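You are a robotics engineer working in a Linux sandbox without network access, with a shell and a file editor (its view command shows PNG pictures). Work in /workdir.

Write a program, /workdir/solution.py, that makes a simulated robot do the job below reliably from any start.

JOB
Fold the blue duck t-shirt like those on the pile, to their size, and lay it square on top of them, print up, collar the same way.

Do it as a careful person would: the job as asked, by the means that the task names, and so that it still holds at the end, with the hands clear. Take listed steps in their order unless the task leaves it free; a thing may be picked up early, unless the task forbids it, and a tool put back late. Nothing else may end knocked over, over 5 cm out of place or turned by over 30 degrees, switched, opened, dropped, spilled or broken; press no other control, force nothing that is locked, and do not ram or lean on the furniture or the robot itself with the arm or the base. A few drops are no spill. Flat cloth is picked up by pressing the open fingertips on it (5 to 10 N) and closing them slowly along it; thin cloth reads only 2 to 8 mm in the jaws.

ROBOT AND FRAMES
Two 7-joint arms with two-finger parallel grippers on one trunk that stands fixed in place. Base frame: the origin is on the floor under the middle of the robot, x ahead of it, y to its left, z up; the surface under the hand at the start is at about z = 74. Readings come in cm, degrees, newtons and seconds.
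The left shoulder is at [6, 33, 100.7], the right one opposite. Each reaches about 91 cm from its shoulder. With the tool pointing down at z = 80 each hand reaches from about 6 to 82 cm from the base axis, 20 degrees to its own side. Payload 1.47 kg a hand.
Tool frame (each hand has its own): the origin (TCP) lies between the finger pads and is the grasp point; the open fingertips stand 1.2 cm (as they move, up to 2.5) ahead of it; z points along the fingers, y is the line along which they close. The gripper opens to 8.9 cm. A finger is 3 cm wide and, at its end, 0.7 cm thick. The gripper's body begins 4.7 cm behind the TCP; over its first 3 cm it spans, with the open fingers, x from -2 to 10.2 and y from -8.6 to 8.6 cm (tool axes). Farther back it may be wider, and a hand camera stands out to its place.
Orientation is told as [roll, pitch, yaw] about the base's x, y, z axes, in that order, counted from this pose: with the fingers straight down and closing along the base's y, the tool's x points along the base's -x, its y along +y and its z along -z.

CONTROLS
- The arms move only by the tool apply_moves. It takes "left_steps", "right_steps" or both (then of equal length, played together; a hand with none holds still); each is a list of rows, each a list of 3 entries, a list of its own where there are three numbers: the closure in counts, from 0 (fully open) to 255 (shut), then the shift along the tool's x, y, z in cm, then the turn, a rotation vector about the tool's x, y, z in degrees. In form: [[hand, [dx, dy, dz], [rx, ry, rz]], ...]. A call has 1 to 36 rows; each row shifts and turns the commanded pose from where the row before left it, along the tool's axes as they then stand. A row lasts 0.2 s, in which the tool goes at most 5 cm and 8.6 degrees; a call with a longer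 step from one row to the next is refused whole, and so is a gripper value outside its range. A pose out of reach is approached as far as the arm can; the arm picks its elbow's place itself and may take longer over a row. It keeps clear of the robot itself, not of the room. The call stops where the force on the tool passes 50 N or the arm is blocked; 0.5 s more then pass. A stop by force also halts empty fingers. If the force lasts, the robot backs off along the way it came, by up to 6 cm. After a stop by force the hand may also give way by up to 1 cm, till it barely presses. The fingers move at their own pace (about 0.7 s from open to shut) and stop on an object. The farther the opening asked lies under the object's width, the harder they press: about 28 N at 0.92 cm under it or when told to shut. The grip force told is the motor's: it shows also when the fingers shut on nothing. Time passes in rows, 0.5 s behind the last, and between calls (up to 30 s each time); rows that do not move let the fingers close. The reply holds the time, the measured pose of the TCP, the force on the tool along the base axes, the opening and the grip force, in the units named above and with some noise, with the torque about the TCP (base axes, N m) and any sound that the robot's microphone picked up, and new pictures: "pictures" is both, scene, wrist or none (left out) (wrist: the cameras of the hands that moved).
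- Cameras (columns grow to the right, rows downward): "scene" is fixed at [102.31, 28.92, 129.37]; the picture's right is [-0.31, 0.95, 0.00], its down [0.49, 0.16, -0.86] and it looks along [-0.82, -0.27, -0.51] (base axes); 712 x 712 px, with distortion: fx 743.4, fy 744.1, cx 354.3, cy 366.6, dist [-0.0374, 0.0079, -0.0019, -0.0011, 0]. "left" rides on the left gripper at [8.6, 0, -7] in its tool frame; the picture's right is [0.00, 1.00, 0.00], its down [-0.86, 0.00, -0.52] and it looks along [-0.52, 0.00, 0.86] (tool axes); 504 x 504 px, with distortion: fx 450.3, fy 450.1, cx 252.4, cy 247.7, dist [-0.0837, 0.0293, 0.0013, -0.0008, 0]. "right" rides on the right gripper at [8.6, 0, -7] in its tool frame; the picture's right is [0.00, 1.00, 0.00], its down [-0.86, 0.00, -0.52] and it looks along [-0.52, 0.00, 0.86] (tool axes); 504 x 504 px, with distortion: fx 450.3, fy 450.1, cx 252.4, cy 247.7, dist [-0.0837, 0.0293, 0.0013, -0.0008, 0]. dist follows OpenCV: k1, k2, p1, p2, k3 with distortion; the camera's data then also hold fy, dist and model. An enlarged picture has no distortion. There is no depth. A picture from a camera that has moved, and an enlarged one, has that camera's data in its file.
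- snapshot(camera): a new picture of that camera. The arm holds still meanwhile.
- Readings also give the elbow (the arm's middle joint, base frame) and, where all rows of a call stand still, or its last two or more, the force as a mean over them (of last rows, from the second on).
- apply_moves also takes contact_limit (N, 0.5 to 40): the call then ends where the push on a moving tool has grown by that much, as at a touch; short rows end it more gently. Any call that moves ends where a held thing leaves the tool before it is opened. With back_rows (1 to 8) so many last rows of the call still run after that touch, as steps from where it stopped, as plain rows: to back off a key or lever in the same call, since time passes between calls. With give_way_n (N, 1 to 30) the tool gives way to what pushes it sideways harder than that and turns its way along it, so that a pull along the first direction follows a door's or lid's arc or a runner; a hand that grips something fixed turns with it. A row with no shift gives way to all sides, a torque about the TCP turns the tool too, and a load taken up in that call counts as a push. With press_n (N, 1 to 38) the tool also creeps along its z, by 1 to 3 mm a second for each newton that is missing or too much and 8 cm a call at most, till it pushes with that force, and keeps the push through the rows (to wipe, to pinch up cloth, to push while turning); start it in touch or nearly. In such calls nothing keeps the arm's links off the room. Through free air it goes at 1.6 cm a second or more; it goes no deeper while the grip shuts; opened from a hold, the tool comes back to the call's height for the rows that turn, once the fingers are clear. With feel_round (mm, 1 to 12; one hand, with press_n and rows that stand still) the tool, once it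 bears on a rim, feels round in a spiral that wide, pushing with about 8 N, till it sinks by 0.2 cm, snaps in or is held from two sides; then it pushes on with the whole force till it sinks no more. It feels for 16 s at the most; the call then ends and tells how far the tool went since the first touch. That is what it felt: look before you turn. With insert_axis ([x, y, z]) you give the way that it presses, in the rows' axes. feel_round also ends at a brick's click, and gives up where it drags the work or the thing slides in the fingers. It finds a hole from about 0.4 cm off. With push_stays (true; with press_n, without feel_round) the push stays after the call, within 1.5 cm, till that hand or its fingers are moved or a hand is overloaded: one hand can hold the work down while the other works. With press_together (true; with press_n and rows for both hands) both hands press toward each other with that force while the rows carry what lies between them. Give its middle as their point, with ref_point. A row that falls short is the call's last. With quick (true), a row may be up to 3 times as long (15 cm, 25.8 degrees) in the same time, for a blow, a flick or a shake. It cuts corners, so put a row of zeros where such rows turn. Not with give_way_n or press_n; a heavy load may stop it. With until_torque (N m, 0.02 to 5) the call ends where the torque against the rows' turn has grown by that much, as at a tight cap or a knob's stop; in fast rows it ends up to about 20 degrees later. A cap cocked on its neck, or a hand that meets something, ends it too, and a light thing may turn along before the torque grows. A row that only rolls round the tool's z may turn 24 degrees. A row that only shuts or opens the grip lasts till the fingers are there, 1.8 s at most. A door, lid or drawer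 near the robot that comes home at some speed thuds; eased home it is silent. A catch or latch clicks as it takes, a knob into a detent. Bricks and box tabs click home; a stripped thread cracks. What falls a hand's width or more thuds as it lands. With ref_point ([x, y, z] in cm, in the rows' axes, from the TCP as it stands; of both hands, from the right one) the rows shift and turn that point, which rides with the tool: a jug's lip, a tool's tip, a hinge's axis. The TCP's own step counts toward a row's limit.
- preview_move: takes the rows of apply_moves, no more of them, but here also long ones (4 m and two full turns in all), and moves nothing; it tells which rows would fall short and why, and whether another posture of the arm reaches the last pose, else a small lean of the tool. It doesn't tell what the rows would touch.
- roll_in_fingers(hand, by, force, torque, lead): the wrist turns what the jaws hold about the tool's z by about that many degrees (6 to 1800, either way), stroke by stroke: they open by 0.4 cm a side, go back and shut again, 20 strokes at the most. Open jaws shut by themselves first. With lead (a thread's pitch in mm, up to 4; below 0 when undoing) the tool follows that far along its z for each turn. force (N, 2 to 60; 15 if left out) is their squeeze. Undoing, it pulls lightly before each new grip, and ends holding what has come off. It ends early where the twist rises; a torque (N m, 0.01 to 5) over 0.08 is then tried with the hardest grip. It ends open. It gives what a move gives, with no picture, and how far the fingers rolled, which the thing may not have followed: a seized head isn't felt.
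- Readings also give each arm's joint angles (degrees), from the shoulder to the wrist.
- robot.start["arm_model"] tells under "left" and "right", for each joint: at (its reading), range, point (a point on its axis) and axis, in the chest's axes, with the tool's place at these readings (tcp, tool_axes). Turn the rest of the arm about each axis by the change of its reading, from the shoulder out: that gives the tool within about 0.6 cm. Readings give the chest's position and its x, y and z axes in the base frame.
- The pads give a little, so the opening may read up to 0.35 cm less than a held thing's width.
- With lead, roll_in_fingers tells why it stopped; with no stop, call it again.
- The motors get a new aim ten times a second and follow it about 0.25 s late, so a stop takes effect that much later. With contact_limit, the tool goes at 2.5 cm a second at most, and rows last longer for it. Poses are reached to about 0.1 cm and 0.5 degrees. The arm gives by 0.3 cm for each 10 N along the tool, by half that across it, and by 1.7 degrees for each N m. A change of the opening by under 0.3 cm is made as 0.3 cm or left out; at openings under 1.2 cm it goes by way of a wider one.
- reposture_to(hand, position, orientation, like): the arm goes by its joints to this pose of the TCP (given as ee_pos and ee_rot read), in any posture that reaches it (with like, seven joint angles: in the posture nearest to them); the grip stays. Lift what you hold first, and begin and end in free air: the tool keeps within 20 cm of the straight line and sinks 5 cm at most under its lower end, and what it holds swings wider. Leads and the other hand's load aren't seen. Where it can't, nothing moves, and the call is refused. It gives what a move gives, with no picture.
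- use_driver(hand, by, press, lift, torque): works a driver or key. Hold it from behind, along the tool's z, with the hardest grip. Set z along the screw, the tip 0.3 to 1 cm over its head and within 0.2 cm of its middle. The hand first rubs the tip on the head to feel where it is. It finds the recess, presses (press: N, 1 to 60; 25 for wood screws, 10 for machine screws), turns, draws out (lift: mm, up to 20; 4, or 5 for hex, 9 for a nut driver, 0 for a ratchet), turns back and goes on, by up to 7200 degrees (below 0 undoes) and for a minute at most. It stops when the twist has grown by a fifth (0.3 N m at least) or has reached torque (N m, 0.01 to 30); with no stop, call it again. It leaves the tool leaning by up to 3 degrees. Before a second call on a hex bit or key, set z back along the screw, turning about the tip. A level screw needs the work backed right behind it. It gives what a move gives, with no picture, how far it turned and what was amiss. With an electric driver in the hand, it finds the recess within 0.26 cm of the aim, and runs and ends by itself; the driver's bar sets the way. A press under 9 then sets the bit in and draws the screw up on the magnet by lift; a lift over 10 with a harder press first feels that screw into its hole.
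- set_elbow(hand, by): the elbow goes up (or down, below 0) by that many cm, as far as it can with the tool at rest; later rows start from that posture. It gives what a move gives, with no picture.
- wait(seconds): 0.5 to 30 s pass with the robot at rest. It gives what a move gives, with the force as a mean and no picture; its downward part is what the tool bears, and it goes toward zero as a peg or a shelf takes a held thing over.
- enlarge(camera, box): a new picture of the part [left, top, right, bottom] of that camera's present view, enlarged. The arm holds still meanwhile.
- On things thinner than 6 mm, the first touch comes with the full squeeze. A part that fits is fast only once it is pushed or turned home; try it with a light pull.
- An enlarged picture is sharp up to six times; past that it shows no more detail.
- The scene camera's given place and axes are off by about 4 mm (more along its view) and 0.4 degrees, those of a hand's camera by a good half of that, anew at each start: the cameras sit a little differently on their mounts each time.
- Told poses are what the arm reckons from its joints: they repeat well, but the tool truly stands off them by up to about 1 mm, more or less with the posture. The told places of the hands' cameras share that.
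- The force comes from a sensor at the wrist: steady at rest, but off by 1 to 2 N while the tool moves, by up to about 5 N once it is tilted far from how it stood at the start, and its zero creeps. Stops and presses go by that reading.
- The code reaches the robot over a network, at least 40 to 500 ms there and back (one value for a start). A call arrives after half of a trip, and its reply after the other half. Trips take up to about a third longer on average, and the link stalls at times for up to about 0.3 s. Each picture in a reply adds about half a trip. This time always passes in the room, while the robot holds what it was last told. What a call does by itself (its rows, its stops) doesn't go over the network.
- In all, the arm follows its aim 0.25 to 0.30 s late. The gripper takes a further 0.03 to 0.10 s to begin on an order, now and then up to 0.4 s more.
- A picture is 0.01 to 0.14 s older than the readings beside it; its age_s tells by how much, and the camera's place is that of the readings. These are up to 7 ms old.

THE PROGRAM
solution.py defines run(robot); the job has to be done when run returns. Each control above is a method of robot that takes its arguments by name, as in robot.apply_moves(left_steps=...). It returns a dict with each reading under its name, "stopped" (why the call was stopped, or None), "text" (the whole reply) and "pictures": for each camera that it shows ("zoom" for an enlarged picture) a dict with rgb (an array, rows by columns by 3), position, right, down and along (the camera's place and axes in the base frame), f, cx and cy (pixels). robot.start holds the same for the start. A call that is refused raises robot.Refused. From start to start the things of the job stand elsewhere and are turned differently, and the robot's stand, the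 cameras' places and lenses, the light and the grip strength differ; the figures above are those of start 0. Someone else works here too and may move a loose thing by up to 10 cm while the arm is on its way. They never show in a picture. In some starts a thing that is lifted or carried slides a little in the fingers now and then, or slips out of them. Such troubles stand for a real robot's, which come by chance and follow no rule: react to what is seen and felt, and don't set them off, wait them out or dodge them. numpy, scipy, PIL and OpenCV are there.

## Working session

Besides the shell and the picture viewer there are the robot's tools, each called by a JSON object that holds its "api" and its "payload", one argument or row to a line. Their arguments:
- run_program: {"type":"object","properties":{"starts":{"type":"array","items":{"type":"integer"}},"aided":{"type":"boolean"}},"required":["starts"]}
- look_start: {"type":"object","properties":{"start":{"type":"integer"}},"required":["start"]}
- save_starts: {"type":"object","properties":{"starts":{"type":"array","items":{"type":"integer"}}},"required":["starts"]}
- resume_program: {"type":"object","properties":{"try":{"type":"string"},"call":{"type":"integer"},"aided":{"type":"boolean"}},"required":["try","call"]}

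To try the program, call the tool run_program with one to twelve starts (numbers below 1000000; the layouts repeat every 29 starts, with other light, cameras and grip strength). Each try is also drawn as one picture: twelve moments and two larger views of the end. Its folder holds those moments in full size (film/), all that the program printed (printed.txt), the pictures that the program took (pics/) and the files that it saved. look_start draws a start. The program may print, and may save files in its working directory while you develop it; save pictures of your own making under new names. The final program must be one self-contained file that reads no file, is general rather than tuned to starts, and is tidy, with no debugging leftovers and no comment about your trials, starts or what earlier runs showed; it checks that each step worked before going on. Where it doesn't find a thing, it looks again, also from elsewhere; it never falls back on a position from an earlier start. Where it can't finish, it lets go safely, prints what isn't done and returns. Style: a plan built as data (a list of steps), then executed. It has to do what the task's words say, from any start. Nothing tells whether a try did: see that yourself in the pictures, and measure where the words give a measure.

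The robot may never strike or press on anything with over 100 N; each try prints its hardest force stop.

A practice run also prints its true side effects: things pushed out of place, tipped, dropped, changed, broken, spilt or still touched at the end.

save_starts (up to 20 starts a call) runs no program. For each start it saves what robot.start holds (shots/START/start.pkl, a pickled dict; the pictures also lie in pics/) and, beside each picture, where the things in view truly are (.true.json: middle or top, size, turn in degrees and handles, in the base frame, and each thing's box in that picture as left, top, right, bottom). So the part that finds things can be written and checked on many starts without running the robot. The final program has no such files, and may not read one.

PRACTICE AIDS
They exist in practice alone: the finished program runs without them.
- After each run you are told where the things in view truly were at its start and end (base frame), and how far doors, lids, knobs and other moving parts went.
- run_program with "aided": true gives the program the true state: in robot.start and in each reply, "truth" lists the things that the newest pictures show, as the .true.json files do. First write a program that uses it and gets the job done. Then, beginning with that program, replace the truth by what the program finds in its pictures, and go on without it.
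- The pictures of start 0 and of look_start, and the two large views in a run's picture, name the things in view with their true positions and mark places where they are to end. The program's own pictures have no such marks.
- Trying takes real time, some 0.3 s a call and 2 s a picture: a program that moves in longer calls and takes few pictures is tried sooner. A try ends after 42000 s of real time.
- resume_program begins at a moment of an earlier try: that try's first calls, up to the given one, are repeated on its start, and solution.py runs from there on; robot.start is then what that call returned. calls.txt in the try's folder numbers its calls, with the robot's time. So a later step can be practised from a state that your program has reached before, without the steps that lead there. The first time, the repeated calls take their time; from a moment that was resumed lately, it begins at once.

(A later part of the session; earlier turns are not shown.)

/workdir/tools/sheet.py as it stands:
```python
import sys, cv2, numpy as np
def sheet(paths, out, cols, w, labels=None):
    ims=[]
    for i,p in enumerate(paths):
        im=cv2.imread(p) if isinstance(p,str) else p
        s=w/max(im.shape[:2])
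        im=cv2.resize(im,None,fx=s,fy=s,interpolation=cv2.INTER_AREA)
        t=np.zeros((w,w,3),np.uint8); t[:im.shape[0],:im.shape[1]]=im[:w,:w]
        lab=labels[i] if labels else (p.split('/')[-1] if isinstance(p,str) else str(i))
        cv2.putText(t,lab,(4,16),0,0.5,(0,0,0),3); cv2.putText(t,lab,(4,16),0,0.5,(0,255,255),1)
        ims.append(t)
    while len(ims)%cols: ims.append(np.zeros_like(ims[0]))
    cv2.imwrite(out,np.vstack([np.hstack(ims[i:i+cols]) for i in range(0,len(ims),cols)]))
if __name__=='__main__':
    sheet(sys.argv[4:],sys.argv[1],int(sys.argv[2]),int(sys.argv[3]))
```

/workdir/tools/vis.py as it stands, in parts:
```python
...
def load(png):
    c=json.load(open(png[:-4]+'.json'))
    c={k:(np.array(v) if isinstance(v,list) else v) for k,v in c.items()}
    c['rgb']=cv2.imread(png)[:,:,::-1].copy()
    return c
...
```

View /workdir/runs/014_start1/film.png

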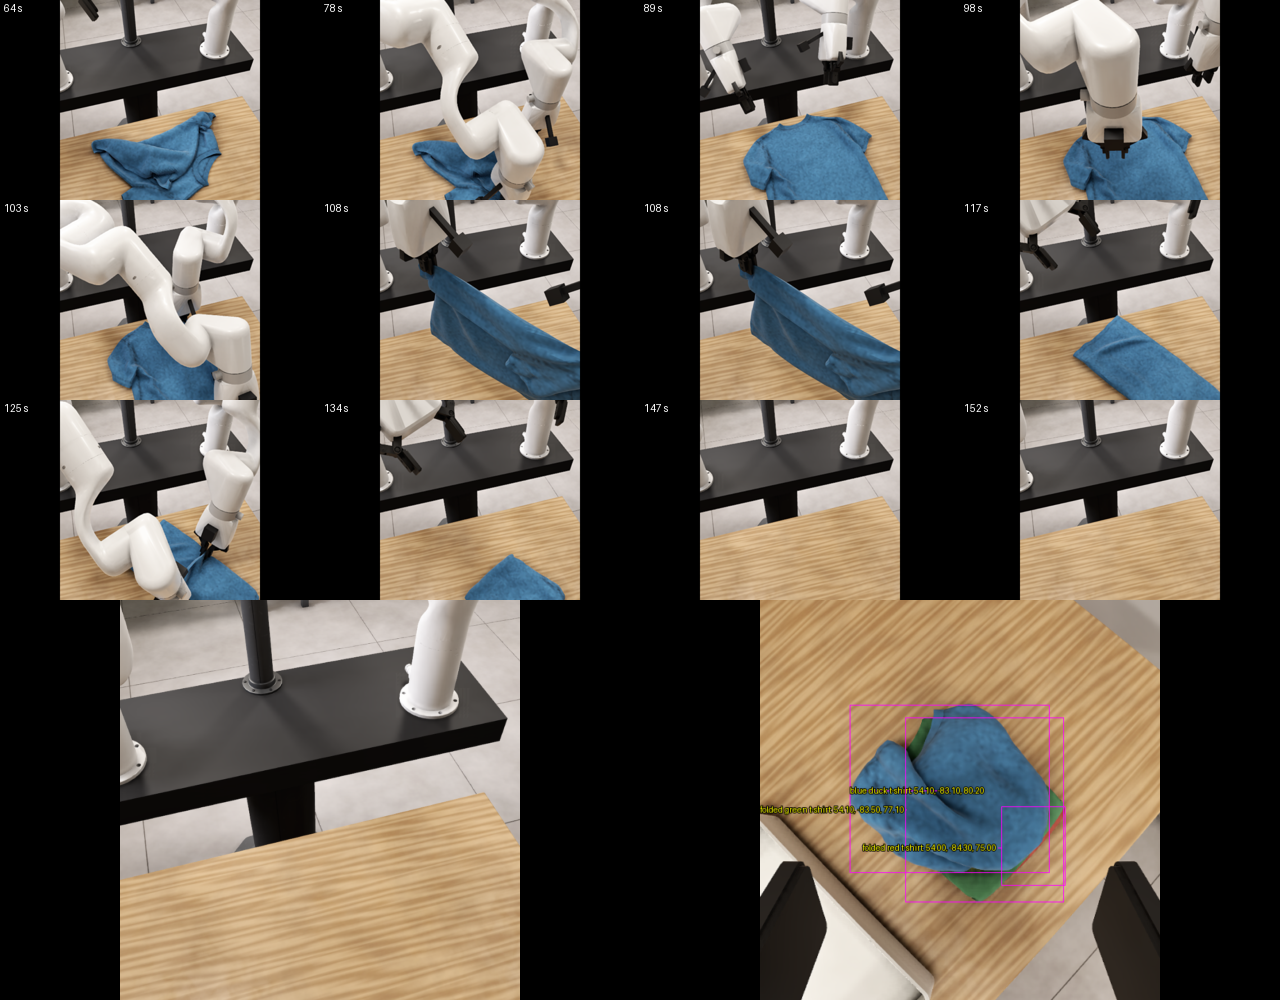

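```bash
cd /workdir; ls; ls dev tools tmp | head -100; ls runs; ls runs/014_start1 runs/014_start1/pics; cat dev/lib.py
```

```text
dev
pics
runs
shots
solution.py
start0
tmp
tools
dev:
e2.py
e3.py
e4.py
e5.py
e6.py
k1.py
lib.py

tmp:
a.png
b.png
d4.py
d5.py
d6.py
fit.py
k2.py
kin.pkl
log.txt
s1.png
s2.png
zoom.pkl

tools:
base.py
dry.py
kin.py
mock.py
sheet.py
vis.py
002_start1
004_start0
005_start1
005_start12
005_start16
005_start2
005_start20
005_start27
005_start3
005_start4
005_start5
005_start6
005_start7
005_start9
006_start0
007_start0
007_start1
007_start12
007_start16
007_start20
007_start24
007_start27
007_start3
007_start4
007_start5
007_start7
007_start9
008_start1
009_start1
010_start0
010_start1
010_start20
010_start3
010_start5
010_start7
011_start0
012_start3
013_start1
014_start1
runs/014_start1:
calls.txt
film
film.png
log.txt
pics
printed.txt
solution.py

runs/014_start1/pics:
041_left.json
041_left.png
041_right.json
041_right.png
043_left.json
043_left.png
043_right.json
043_right.png
043_scene.json
043_scene.png
045_left.json
045_left.png
045_right.json
045_right.png
047_zoom.json
047_zoom.png
049_left.json
049_left.png
049_right.json
049_right.png
052_left.json
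052_left.png
052_right.json
052_right.png
054_zoom.json
054_zoom.png
056_right.json
056_right.png
060_right.json
060_right.png
import time, pickle
import numpy as np, cv2
from scipy import ndimage as ndi
from scipy.spatial.transform import Rotation as Rot
T0 = time.time()
def log(*a):
    with open('log.txt', 'a') as f: print(*a, file=f)
DOWN = np.diag([-1.0, 1.0, -1.0])
SHOULDER = {'left': np.array([6.0, 33.0, 100.7]), 'right': np.array([6.0, -33.0, 100.7])}
SIDE = {'left': 1, 'right': -1}
OTHER = {'left': 'right', 'right': 'left'}
TABLE = 74.0

def unit(v):
    v = np.asarray(v, float)
    return v / max(np.linalg.norm(v), 1e-9)
def heading(v):
    return float(np.degrees(np.arctan2(v[1], v[0])))
def towards(deg):
    return np.array([np.cos(np.radians(deg)), np.sin(np.radians(deg))])
def wrap(a, period=360.0):
    return (a + period / 2) % period - period / 2
def axes_of(pose):
    lean = Rot.from_rotvec([pose[5], -pose[4], 0.0], degrees=True)
    return (lean * Rot.from_euler('z', pose[3], degrees=True)).as_matrix() @ DOWN
def azimuth(hand, p):
    return heading(np.asarray(p[:2]) - SHOULDER[hand][:2])
def legal_yaw(hand, p, yaw, period=360.0):
    mid = azimuth(hand, p) + 175 * SIDE[hand]
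    return mid + wrap(yaw - mid, period)
def pose_from(hand, r, near=None):
    p = np.array(r[hand + '_ee_pos'], float)
    R = Rot.from_euler('xyz', r[hand + '_ee_rot'], degrees=True).as_matrix() @ DOWN
    z = R[:, 2]
    lean = unit(z[:2]) * np.degrees(np.arccos(np.clip(-z[2], -1, 1)))
    flat = Rot.from_rotvec([lean[1], -lean[0], 0.0], degrees=True).as_matrix().T @ R @ DOWN
    yaw = heading(flat[:, 0])
    if near is None:
        near = azimuth(hand, p) + SIDE[hand] * (r[hand + '_joint angles'][6] + 170)
    return np.r_[p, near + wrap(yaw - near), lean]
def lean_for(hand, p, least=0.0, span=61.5):
    d = np.asarray(p[:3], float) - SHOULDER[hand]
    r = np.hypot(d[0], d[1])
    t = np.arange(least, 110.0)
    a = np.radians(t + 17)
    need = np.hypot(r - 25.8 * np.sin(a), d[2] + 25.8 * np.cos(a))
    ok = need <= span
    return unit(d[:2]) * t[np.argmax(ok) if ok.any() else np.argmin(need)]
def pose(hand, p, yaw=None, lean=None, period=360.0):
    yaw = azimuth(hand, p) + 180 if yaw is None else yaw
    return np.r_[p, legal_yaw(hand, p, yaw, period), lean_for(hand, p) if lean is None else lean]
def view_pose(hand, p, at):
    """Pose with the TCP at p and the camera above the fingers, looking at a point."""
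    d = np.asarray(at, float) - p
    out = unit(np.asarray(p[:2]) - SHOULDER[hand][:2])
    best = pose(hand, p, lean=out * 31)
    for _ in range(6):
        R = axes_of(best)
        cam = best[:3] + R @ [8.6, 0, -7]
        err = unit(np.asarray(at) - cam) - R @ [-0.52, 0, 0.86]
        best[4:] += np.degrees(err[:2])
    return best

class Arms:
    def __init__(self, robot):
        self.robot, self.last = robot, robot.start
        self.aim = {h: pose_from(h, self.last) for h in SIDE}
        self.grip = {h: 0 if self.last[h + '_opening'] > 8.5 else 255 if self.last[h + '_grasp_force'] > 10 else counts(self.last[h + '_opening']) for h in SIDE}
        self.n = 0
    def play(self, tracks, tag='', **opt):
        """tracks: hand -> list of (pose, closure), one for each row."""
        n = max(map(len, tracks.values()))
        for i in range(0, n, 36):
            steps = {}
            for h, tr in tracks.items():
                tr = list(tr) + [tr[-1]] * (n - len(tr))
                rows, a = [], self.aim[h]
                for b, g in tr[i:i + 36]:
                    Ra = axes_of(a)
                    rows.append([int(round(g)), (Ra.T @ (b[:3] - a[:3])).tolist(),
                                 Rot.from_matrix(Ra.T @ axes_of(b)).as_rotvec(degrees=True).tolist()])
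                    a = b
                steps[h + '_steps'] = rows
                self.aim[h], self.grip[h] = np.array(a, float), g
            o = opt if i + 36 >= n else {k: v for k, v in opt.items() if k != 'pictures'}
            self.last = self.robot.apply_moves(**steps, **o)
            self.n += 1
            self.say(tag)
            if self.last['stopped'] or 'out of reach' in self.last['text'] or 'press_n' in opt:
                for h in tracks:
                    self.aim[h] = pose_from(h, self.last, self.aim[h][3])
            if self.last['stopped']:
                break
        return self.last
    def line(self, starts, goals, step=4.8, turn=8.0, least=1, grips=None):
        n = least
        for h, b in goals.items():
            d = b - starts[h]
            n = max(n, np.linalg.norm(d[:3]) / step, np.linalg.norm(d[3:]) / turn * 1.05)
        n = int(np.ceil(n))
        return {h: [(starts[h] + (b - starts[h]) * (i + 1) / n, (grips or {}).get(h, self.grip[h])) for i in range(n)] for h, b in goals.items()}
    def path(self, *legs):
        """legs: dicts with hand -> pose, and optionally step, rows, grips."""
        at, grips = dict(self.aim), dict(self.grip)
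        hands = [h for h in SIDE if any(h in l or h in l.get('grips', {}) for l in legs)]
        out = {h: [] for h in hands}
        for l in legs:
            grips.update(l.get('grips', {}))
            goals = {h: np.array(l.get(h, at[h]), float) for h in hands}
            for h, tr in self.line(at, goals, l.get('step', 4.8), 8.0 if l.get('step', 4.8) <= 5 else 20.0, least=l.get('rows', 1), grips=grips).items():
                out[h] += tr
            at.update(goals)
        return out
    def go(self, *legs, tag='', **opt):
        if any(l.get('step', 0) > 5 for l in legs): opt['quick'] = True
        return self.play(self.path(*legs), tag, **opt)
    def pinch(self, hands, rows=5, tag='pinch', **opt):
        tr = {h: [(self.aim[h], g) for g in np.r_[self.grip[h], np.linspace(self.grip[h], 255, rows + 1)[1:]]] for h in hands}
        return self.play(tr, tag, press_n=7, **opt)
    def snap(self, cam):
        r = self.robot.snapshot(camera=cam)
        self.n += 1
        self.truth(r)
        return r['pictures'][cam]
    def truth(self, r):
        for t in r.get('truth') or []:
            if r.get('pictures'):
                if 'own_corners' in t:
                    self.shirt = t
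                    log('     truth', t['own_corners'], t['neck'], t['lies_open'], t['top_z'])
                elif 'tray' in t['name']:
                    self.tray = t
                    log('     tray', t['centre'], t['yaw'], t['tilt'])
    def say(self, tag):
        r = self.last
        f = lambda v: '[' + ' '.join(f'{x:.1f}' for x in v) + ']'
        log(f"#{self.n} {tag} t={r['time']} real={time.time() - T0:.0f}", r['stopped'] or '', *[f"{h[0].upper()} {f(r[h + '_ee_pos'])} F{f(r[h + '_wrist_force'])} o={r[h + '_opening']} j{np.round(r[h + '_joint angles']).astype(int)}" for h in SIDE])
        for l in r['text'].split('\n'):
            if not l.startswith(('time', 'left_', 'right_', 'chest', 'left joints', 'right joints')): log('    ', l[:220])
        self.truth(r)
def counts(opening):
    return int(round(255 * (1 - opening / 8.9)))
def tip_length(opening):
    return 2.5 - 5.5 + np.sqrt(5.5 ** 2 - (opening / 2 - 0.92) ** 2)
def raised(p, dz):
    return np.asarray(p, float) + [0, 0, dz, 0, 0, 0]

def project(c, P):
    d = np.asarray(P, float) - c['position']
    z = d @ c['along']; zz = np.maximum(z, 1e-3)
    x, y = d @ c['right'] / zz, d @ c['down'] / zz
    r2 = x * x + y * y
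    if c.get('dist') is not None:
        k1, k2, p1, p2, k3 = c['dist']
        g = 1 + r2 * (k1 + r2 * (k2 + r2 * k3))
        x, y = x * g + 2 * p1 * x * y + p2 * (r2 + 2 * x * x), y * g + p1 * (r2 + 2 * y * y) + 2 * p2 * x * y
    uv = np.stack([c['f'] * x + c['cx'], c.get('fy', c['f']) * y + c['cy']], -1)
    uv[(z < 1) | (r2 > 1.2)] = -1e4
    return uv
def on_plane(c, uv, z):
    K = np.array([[c['f'], 0, c['cx']], [0, c.get('fy', c['f']), c['cy']], [0, 0, 1.0]])
    xy = cv2.undistortPoints(np.asarray(uv, float).reshape(-1, 1, 2), K, np.asarray(c.get('dist', np.zeros(5)), float)).reshape(-1, 2)
    d = xy[:, :1] * c['right'] + xy[:, 1:] * c['down'] + c['along']
    return c['position'] + d * ((z - c['position'][2]) / np.minimum(d[:, 2], -1e-3))[:, None]
def blue(rgb):
    r, g, b = np.moveaxis(cv2.GaussianBlur(rgb, (0, 0), 0.7).astype(float), -1, 0)
    return (b - r > 0.22 * b + 4) & (b > 0.9 * g)
def biggest(m):
    lab, n = ndi.label(m)
    return lab == 1 + np.argmax(np.bincount(lab.ravel())[1:]) if n else m
def blue_points(c, z=TABLE + 0.5):
    m = biggest(ndi.binary_opening(blue(c['rgb'])))
    return on_plane(c, np.argwhere(m)[:, ::-1], z)[:, :2]

TIP = 2.45
def wrist_span(hand, q):
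    z = axes_of(q)[:, 2]
    w = q[:3] - 24.7 * z - SHOULDER[hand]
    return np.hypot(w @ z, np.linalg.norm(w - z * (w @ z)) - 7.6)
def tips_at(hand, p, yaw, lean=(0, 0)):
    """Pose with the shut fingertips at p; leans further out where the reach asks for it."""
    out = unit(np.asarray(p[:2]) - SHOULDER[hand][:2])
    best = None
    for extra in range(0, 90, 2):
        q = np.r_[p, yaw, np.asarray(lean) + out * extra]
        q[:3] -= axes_of(q)[:, 2] * TIP
        s = wrist_span(hand, q)
        if s <= 62.0:
            return q
        if best is None or s < best[0]:
            best = s, q
    return best[1]
def back(q, d):
    return np.r_[q[:3] - axes_of(q)[:, 2] * d, q[3:]]
def look(a, c, half=14, tag='look', pre=()):
    x = min(c[0] - 8, 50)
    return a.go(*pre, {'left': view_pose('left', np.array([x, c[1] + half + 2, 118]), [*c, 74]), 'right': view_pose('right', np.array([x, c[1] - half - 2, 118]), [*c, 74]), 'step': 12, 'grips': {'left': 0, 'right': 0}}, tag=tag, pictures='wrist')
def outline(pic, z=TABLE + 0.4):
    m = biggest(ndi.binary_opening(blue(pic['rgb'])))
    cs = cv2.findContours(m.astype(np.uint8), cv2.RETR_EXTERNAL, cv2.CHAIN_APPROX_NONE)[0]
    return on_plane(pic, max(cs, key=len)[:, 0], z)[:, :2]
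def square_up(a, h, q):
    like = [-SIDE[h] * azimuth(h, q), 5, 0, 100, 0, 70, SIDE[h] * (q[3] - azimuth(h, q)) - 180]
    a.last = a.robot.reposture_to(hand=h, position=q[:3].tolist(), orientation=Rot.from_matrix(axes_of(q) @ DOWN).as_euler('xyz', degrees=True).tolist(), like=[float(x) for x in like])
    a.aim[h] = np.array(q); a.n += 1; a.say('square')
def low_corner(q, opening):
    R = axes_of(q)
    return -R[2, 2] * tip_length(opening) + abs(R[2, 0]) * 1.1 + abs(R[2, 1]) * (opening / 2 + 0.7)
def on_table(h, p, yaw, lean, opening, z=TABLE):
    q = np.r_[p, 0, yaw, lean]
    q[:2] -= axes_of(q)[:2, 2] * TIP
    q[2] = z + low_corner(q, opening)
    return q
def edge_pinch(a, spots, bite=3.2, gap=0.8, z=0.05, idle={}, tag='pinch'):
    """spots: hand -> (edge point, outward normal, yaw, lean)."""
    o = bite + gap
    at = lambda t: {h: on_table(h, p + n * ((gap - bite) / 2 - 0.35 * o * t), yaw, lean, o * (1 - t), TABLE + z) for h, (p, n, yaw, lean) in spots.items()}
    g = at(0)
    a.go({**idle, **{h: raised(q, 7) for h, q in g.items()}, 'step': 12, 'grips': {h: counts(o) for h in g}}, tag='over')
    a.go({**{h: raised(q, 1.0) for h, q in g.items()}, 'step': 4}, {**g, 'rows': 2},
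         *[{**at(t), 'grips': {h: counts(o * (1 - t)) for h in g}} for t in (0.25, 0.5, 0.75, 1)], tag=tag, pictures='wrist')
    return at(1)
def ridge_pinch(a, spots, o=5.0, z=0.05, tag='ridge'):
    """spots: hand -> (point, yaw, lean)."""
    at = lambda t: {h: on_table(h, p, yaw, lean, o * (1 - t), TABLE + z) + [0, 0, 0.11 * (round(t * 5) % 2), 0, 0, 0] for h, (p, yaw, lean) in spots.items()}
    g = at(0)
    a.go({**{h: raised(q, 7) for h, q in g.items()}, 'step': 12, 'grips': {h: counts(o) for h in g}}, tag='over')
    a.go({**{h: raised(q, 1.0) for h, q in g.items()}, 'step': 4}, {**g, 'rows': 2},
         *[{**at(t), 'grips': {h: counts(o * (1 - t)) for h in g}} for t in (0.2, 0.4, 0.6, 0.8, 1)], tag=tag, pictures='wrist')
def sweep(end, d, o=3.0):
    mv = lambda s, z: {h: q + np.r_[d * s, z, 0, 0, 0] for h, q in end.items()}
    return [{**mv(0.3, 0.1), 'grips': {h: counts(o) for h in end}}, mv(1.2, 0.3), {**mv(4.5, 0.3), 'rows': 2}, {**mv(5.5, 8), 'rows': 2}]
```

```bash
cd /workdir; cat dev/e6.py; cat runs/014_start1/log.txt | head -80; cat runs/014_start1/calls.txt | tail -45
```

```text
def run(robot):
    a = Arms(robot)
    O = np.zeros(2)
    P = {'left': np.array([37.6, 6.7]), 'right': np.array([74.1, 9.2])}
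    psi0 = heading(P['left'] - P['right']) % 360
    span = np.linalg.norm(P['left'] - P['right']) + 0.5
    off = {'left': 0, 'right': -180}
    square_up(a, 'right', pose('right', [58, -8, 98], psi0 - 200))
    square_up(a, 'left', pose('left', [44, 20, 98], psi0))
    ridge_pinch(a, {'left': (P['left'], psi0, O), 'right': (P['right'], psi0 - 180, -towards(psi0) * 30)})
    def pair(c, psi, s, z, lean=O, apart=0):
        return {h: tips_at(h, [*(c + towards(psi) * SIDE[h] * s / 2), TABLE + z], psi + off[h], lean - towards(psi) * SIDE[h] * apart) for h in SIDE}
    c0 = (P['left'] + P['right']) / 2
    psi = 35; d = towards(psi - 90)
    C = np.array([56.3, 1.5])
    turn = C + d * (6.75 - 21.3)
    legs = [{h: raised(a.aim[h], 14) for h in SIDE}, pair(c0 - [0, 4], psi0 - 25, span, 30)]
    legs += [{**pair(turn + d * 20, p, span, 35), 'step': 8} for p in (125, 95, 65, psi)]
    a.go(*legs, {'rows': 1}, tag='hang', pictures='both')
    end = pair(turn + d * 21.3, psi, span, 1.3, -d * 20)
    a.go(pair(turn, psi, span, 15), pair(turn + d * 7, psi, span, 15), pair(turn + d * 19, psi, span, 4, -d * 16), {**end, 'rows': 2}, *sweep(end, d), tag='fold')
    r = look(a, C, half=12)
    robot.enlarge(camera='left', box=[80, 60, 420, 400])
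    Q = outline(r['pictures']['left'], TABLE + 1)
    V = towards(psi); U = towards(psi + 90)
    s, u = (Q - C) @ V, (Q - C) @ U
    log('strip', s.min(), s.max(), [(k, u[np.abs(s - k) < 1].min().round(1), u[np.abs(s - k) < 1].max().round(1)) for k in range(-16, 18, 4)])
    m = s.max() - 21.8
    lo, hi = u[np.abs(s - m) < 2].min(), u[np.abs(s - m) < 2].max()
    if hi - lo > 24: return
    c = C + V * m + U * (lo + hi) / 2; span = hi - lo - 4.4
    off = {'left': 180, 'right': -360}
    ridge_pinch(a, {h: (c + U * SIDE[h] * span / 2, psi + 90 + off[h], -U * SIDE[h] * 16) for h in SIDE}, o=6, z=0.15, tag='middle')
    p2 = 30; V = towards(p2)
    E = np.array([57.0, -2.0])
    end = pair(E, p2 + 90, span, 1.6, V * 15, 16)
    a.go(pair(c, psi + 90, span, 10, O, 16), pair(E + V * 19, p2 + 90, span, 21, O, 16), pair(E + V * 3, p2 + 90, span, 4, V * 12, 16), {**end, 'rows': 2}, *sweep(end, -V), tag='half')
    r = look(a, E + V * 8, half=12)
    robot.enlarge(camera='left', box=[130, 110, 370, 350])
    Q = outline(r['pictures']['right'], TABLE + 1.2); U = towards(p2 + 90)
    s, u = (Q - E) @ V, (Q - E) @ U
    mid = (np.percentile(u, 3) + np.percentile(u, 97)) / 2; e = s[np.abs(u - mid) < 2].min()
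    log('packet', e, s.max(), u.min(), u.max())
    h, y, th = 'right', p2 - 270, 18
    def scoop(s, o, z=0.05):
        q = on_table(h, O, y, V * th, o, TABLE + z); R = axes_of(q)
        q[:2] = E + V * s + U * mid - R[:2, 2] * tip_length(o) + V * (o / 2) * np.cos(np.radians(th))
        return q
    a.go({h: raised(scoop(e - 1.5, 5.5), 8), 'step': 12, 'grips': {h: counts(5.5)}, 'left': pose('left', [45, 35, 110])}, tag='to scoop')
    a.go({h: raised(scoop(e - 1.2, 5.5), 1)}, {h: scoop(e - 0.7, 5.5), 'rows': 2}, *[{h: scoop(e - 0.7 + 3.5 * t, 5.5 * (1 - t)), 'grips': {h: counts(5.5 * (1 - t))}} for t in (0.25, 0.5, 0.75, 1)], tag='shut', pictures='wrist')
    xf, py, pz = 64.4, -83.5, 78.3
    X = np.array([1.0, 0])
    P = lambda x, z, t: tips_at(h, [x, py, z], -270, X * t)
    a.go({h: tips_at(h, [*(E + V * 8), 101], y, V * 25)}, {h: tips_at(h, [58, -45, 105], -270, X * 25)}, {h: P(xf - 4, 102, 30)}, {h: P(xf - 4, pz + 18, 30)}, {h: P(xf - 9, pz + 10, 34), 'step': 3}, {h: P(xf - 18.5, pz + 1.0, 38), 'step': 2.5}, tag='lay')
    a.go(*sweep({h: a.aim[h]}, -X), {h: view_pose(h, np.array([48, -78, 112]), [54, py, 80]), 'grips': {h: 0}, 'step': 8}, tag='off', pictures='wrist')
#1 square t=93.8 real=454  L [34.3 10.1 91.0] F[-0.3 0.2 -0.4] o=2.56 j[  64  -15    7  161   97  -30 -124] R [58.0 -8.1 98.0] F[0.3 0.0 0.3] o=2.56 j[  21   20    5   88   -2   71 -137]
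#2 square t=97.7 real=462  L [44.0 20.0 98.0] F[0.2 0.4 0.0] o=2.56 j[ 16 -13   3 129   0  65  22] R [58.0 -8.0 98.0] F[0.0 -0.1 0.2] o=2.56 j[  21   21    5   88   -2   71 -137]
#3 over t=99.1 real=465  L [37.6 6.7 83.3] F[-0.2 -0.2 0.2] o=4.96 j[ 24   2  15 139  -1  39  44] R [73.0 9.1 84.1] F[0.8 0.1 2.4] o=4.96 j[  35   59    0   58  -24   39 -133]
#4 ridge t=103.2 real=528  L [37.7 6.6 76.8] F[-0.3 -0.6 4.0] o=0.4 j[ 25  12  14 141  -7  27  49] R [73.0 9.2 77.1] F[-0.8 -0.7 3.6] o=0.4 j[  35   66   -1   58  -26   33 -130]
     truth [[76.5, 11.8, 74.2], [76.0, -11.5, 74.2], [48.0, -18.1, 74.1], [45.7, 17.8, 74.6]] [36.0, 0.0, 74.2] 0.82 76.9
#5 hang t=108.0 real=633  L [73.6 8.1 111.2] F[-0.2 0.0 -0.5] o=0.4 j[  16   32    7   58   -5   64 -122] R [44.2 -13.6 111.4] F[0.5 0.0 -0.2] o=0.36 j[ 23  -9   4 102   0  87  -8]
     truth [[42.7, -12.6, 105.9], [43.5, -14.7, 86.8], [66.6, 6.4, 78.4], [70.6, 1.8, 95.7]] [76.3, 9.6, 102.3] 0.16 111.2
#6 fold t=113.1 real=750  L [76.8 3.2 77.9] F[0.4 0.6 -0.4] o=3.0 j[  27   79   -3   25  -10   66 -115] R [48.0 -19.1 77.9] F[-0.2 0.0 -0.2] o=2.96 j[ 14  19  -2 126  27  46 -44]
     left hand out of reach, approached as far as the arm can: row 18 (row 18: the arm is stretched; short by 0.7 cm and 0.0 degrees)
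#7 look t=116.8 real=779  L [48.3 15.5 118.0] F[-0.4 0.1 -0.3] o=8.84 j[ 30 -33 -10 131  12  40 -10] R [48.3 -12.5 118.0] F[0.4 -1.1 0.0] o=8.88 j[ 14 -30   6 129  26  41 -19]
     truth [[41.8, -13.3, 75.1], [35.6, -3.2, 74.1], [66.2, 5.3, 74.1], [63.6, 12.6, 75.7]] [74.6, 11.9, 74.2] 0.55 76.4
strip -20.96138975230812 22.37735433121171 [(-16, np.float64(-8.3), np.float64(11.8)), (-12, np.float64(-8.1), np.float64(11.6)), (-8, np.float64(-8.2), np.float64(11.3)), (-4, np.float64(-8.1), np.float64(11.0)), (0, np.float64(-8.4), np.float64(10.8)), (4, np.float64(-8.7), np.float64(10.4)), (8, np.float64(-9.1), np.float64(9.9)), (12, np.float64(-9.3), np.float64(9.4)), (16, np.float64(-9.2), np.float64(8.9))]
#8 over t=120.9 real=791  L [51.4 9.5 83.4] F[0.2 0.0 0.2] o=6.04 j[ 14  12  12 131  13  23 139] R [60.8 -4.0 83.5] F[0.2 -0.1 -0.1] o=6.0 j[17 40  8 83 12 61 72]
#9 middle t=125.2 real=883  L [51.6 9.5 77.2] F[0.7 -0.4 5.0] o=0.64 j[ 14  22  12 132  14  14 136] R [60.9 -4.0 77.1] F[0.1 0.3 2.7] o=0.64 j[17 46  8 84 12 54 70]
     truth [[44.0, -12.1, 75.0], [37.7, -1.6, 74.1], [64.9, 4.1, 74.1], [62.1, 11.3, 75.7]] [73.0, 10.1, 74.2] 0.49 77.7
#10 half t=131.2 real=1000  L [47.6 2.1 85.8] F[-0.2 0.2 0.2] o=3.04 j[ 79  11 -41 135  -6  16 165] R [55.8 -12.1 85.9] F[0.1 -0.5 0.1] o=3.04 j[  5  16  14 121  26  35  57]
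#11 look t=133.7 real=1008  L [50.0 16.0 118.0] F[-0.1 0.5 -0.1] o=8.88 j[ 84 -54 -46 131 -55  46  37] R [50.0 -11.9 118.1] F[0.0 -1.1 0.3] o=8.88 j[ 11 -30  10 132  29  31 -22]
     truth [[76.3, -1.2, 74.2], [68.1, 12.6, 75.1], [68.2, 5.9, 75.2], [66.8, 5.1, 75.7]] [74.6, 3.1, 74.8] 0.31 77.5
packet -3.358980716673109 19.668049266280434 -12.583995640821154 9.978110684407488
#12 to scoop t=136.4 real=1015  L [45.0 35.0 110.1] F[0.5 -0.1 0.5] o=8.88 j[ 79 -42 -55 110 -34  96  31] R [55.2 -4.6 85.2] F[0.8 -0.4 0.7] o=5.48 j[  7  19  23 121 -16  24 102]
#13 shut t=138.8 real=1044  L [45.0 35.0 110.1] F[0.1 0.2 0.3] o=8.88 j[ 79 -42 -55 110 -34  96  31] R [56.6 -3.8 76.8] F[-0.9 -0.3 4.7] o=0.64 j[ 14  32  15 118 -24  14 108]
     truth [[76.3, -1.2, 74.3], [68.1, 12.6, 75.1], [68.0, 5.9, 75.3], [66.6, 5.0, 75.7]] [74.3, 3.2, 74.6] 0.3 77.7
#14 lay t=147.2 real=1227  L [45.1 35.0 110.1] F[0.0 0.3 0.0] o=8.88 j[ 79 -42 -55 110 -33  96  31] R [45.9 -83.5 82.8] F[0.8 -0.6 0.7] o=0.48 j[-58  34  -1 101  57  38 -13]
#15 lay t=148.3 real=1258  L [45.1 35.0 110.1] F[-0.1 0.3 0.1] o=8.88 j[ 79 -42 -55 110 -33  96  31] R [44.4 -83.5 81.3] F[1.2 -1.0 1.8] o=0.48 j[-60  34   0 103  60  38 -17]
#16 off t=152.0 real=1303  L [45.1 35.0 110.1] F[0.2 -0.1 0.0] o=8.88 j[ 79 -42 -55 110 -33  96  31] R [47.8 -78.1 111.9] F[1.1 -0.4 0.2] o=8.88 j[-45   0  -3 109   3  33  -2]
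     truth [[60.5, -88.0, 78.8], [58.8, -83.5, 78.3], [58.0, -77.1, 78.3], [55.3, -80.5, 81.9]] [61.8, -84.8, 78.9] 0.25 84.0
1 6.0 s apply_moves
2 8.5 s apply_moves
3 12.6 s apply_moves
4 15.3 s apply_moves
5 20.1 s apply_moves
6 21.9 s apply_moves
7 23.9 s apply_moves
8 34.6 s apply_moves
9 36.1 s apply_moves
10 38.9 s apply_moves
11 42.6 s apply_moves
12 46.5 s apply_moves
13 49.4 s apply_moves
14 52.3 s apply_moves
15 56.4 s apply_moves
16 59.2 s apply_moves
17 64.4 s apply_moves
18 64.9 s enlarge
19 68.0 s apply_moves
20 77.8 s apply_moves
21 81.7 s apply_moves
22 88.8 s apply_moves
23 93.8 s reposture_to
24 97.7 s reposture_to
25 99.1 s apply_moves
26 103.2 s apply_moves
27 108.0 s apply_moves
28 113.1 s apply_moves
29 116.8 s apply_moves
30 117.4 s enlarge
31 120.9 s apply_moves
32 125.2 s apply_moves
33 131.2 s apply_moves
34 133.7 s apply_moves
35 134.3 s enlarge
36 136.4 s apply_moves
37 138.8 s apply_moves
38 147.2 s apply_moves
39 148.3 s apply_moves
40 152.0 s apply_moves
```

```bash
cd /workdir; P=runs/014_start1/pics; python3 tools/sheet.py tmp/a.png 3 560 $P/047_zoom.png $P/049_left.png $P/052_left.png $P/054_zoom.png $P/056_right.png $P/060_right.png
```

```text
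(no output)
```

View /workdir/tmp/a.png

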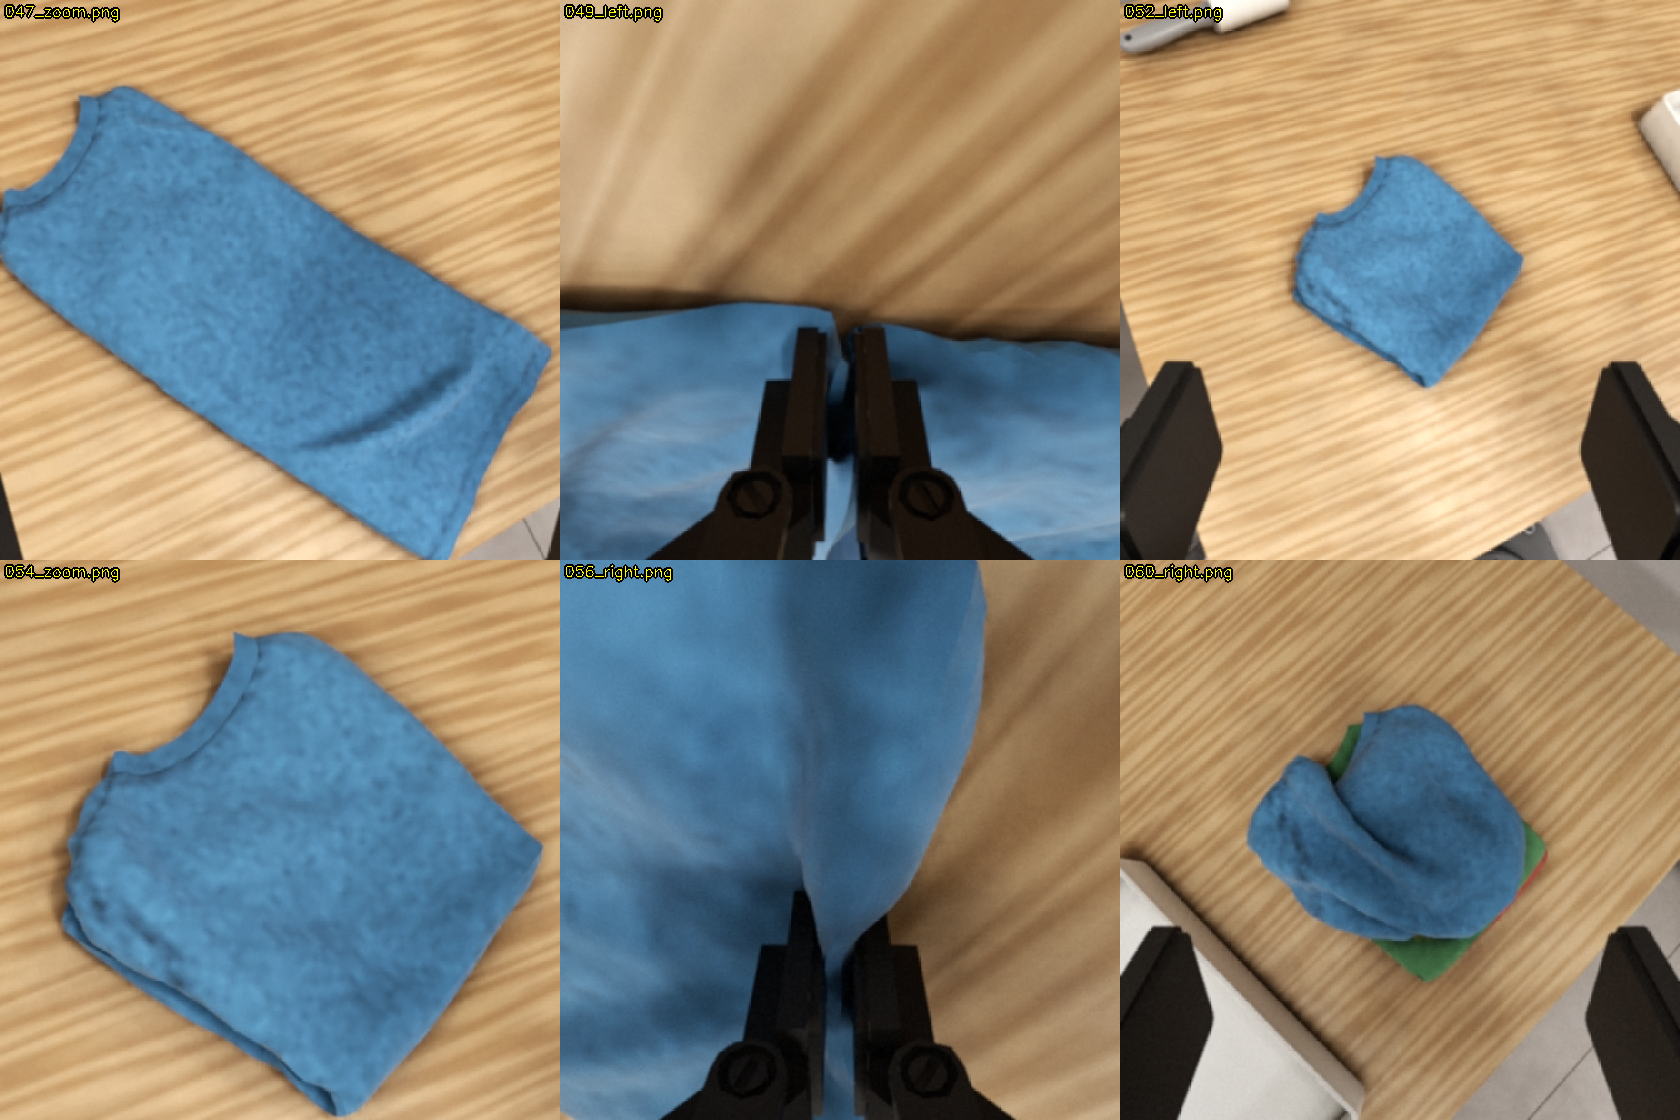

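```bash
cd /workdir; ls runs/014_start1/film runs/013_start1/film runs/013_start1/pics; cat runs/014_start1/printed.txt | cut -c1-600 | tail -20; python3 - <<'E'
import json,glob
print(json.dumps(json.load(open(sorted(glob.glob('shots/1/pics/*scene*.true.json'))[0])))[:2500])
E
```

```text
runs/013_start1/film:
00_64s.png
01_78s.png
02_89s.png
03_108s.png
04_114s.png
05_121s.png
06_130s.png
07_139s.png
08_147s.png
09_164s.png
10_176s.png
11_179s.png

runs/013_start1/pics:
041_left.json
041_left.png
041_right.json
041_right.png
046_left.json
046_left.png
046_right.json
046_right.png
048_left.json
048_left.png
048_right.json
048_right.png
050_left.json
050_left.png
052_right.json
052_right.png
055_left.json
055_left.png
055_right.json
055_right.png
056_zoom.json
056_zoom.png
059_left.json
059_left.png
059_right.json
059_right.png
062_left.json
062_left.png
062_right.json
062_right.png
063_zoom.json
063_zoom.png
067_left.json
067_left.png
067_right.json
067_right.png
068_left.json
068_left.png
068_right.json
068_right.png
069_left.json
069_left.png
069_right.json
069_right.png
069_scene.json
069_scene.png
070_right.json
070_right.png
071_right.json
071_right.png
073_right.json
073_right.png

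runs/014_start1/film:
00_64s.png
01_78s.png
02_89s.png
03_98s.png
04_103s.png
05_108s.png
06_108s.png
07_117s.png
08_125s.png
09_134s.png
10_147s.png
11_152s.png
{"time_s": 0.0, "things": [{"name": "blue duck t-shirt", "centre": [56.1, -3.5, 77.5], "corners": [[66.5, -4.2, 76.1], [53.8, 7.3, 79.5], [47.4, -8.8, 75.7], [57.0, -15.2, 74.7]], "top_z": 84.1, "own_corners": [[60.1, -5.2, 74.6], [54.3, -5.8, 74.5], [48.8, -9.0, 74.5], [59.7, 1.4, 74.5]], "lies_open": 0.2, "neck": [50.2, -3.7, 76.6], "box": [248, 524, 521, 735]}, {"name": "washing tray", "centre": [56.3, -4.6, 77.2], "size": [25.0, 32.0, 6.5], "yaw": -73.0, "tilt": 0, "foot_top_z": [74.0, 80.5], "box": [143, 405, 646, 734]}]}
```

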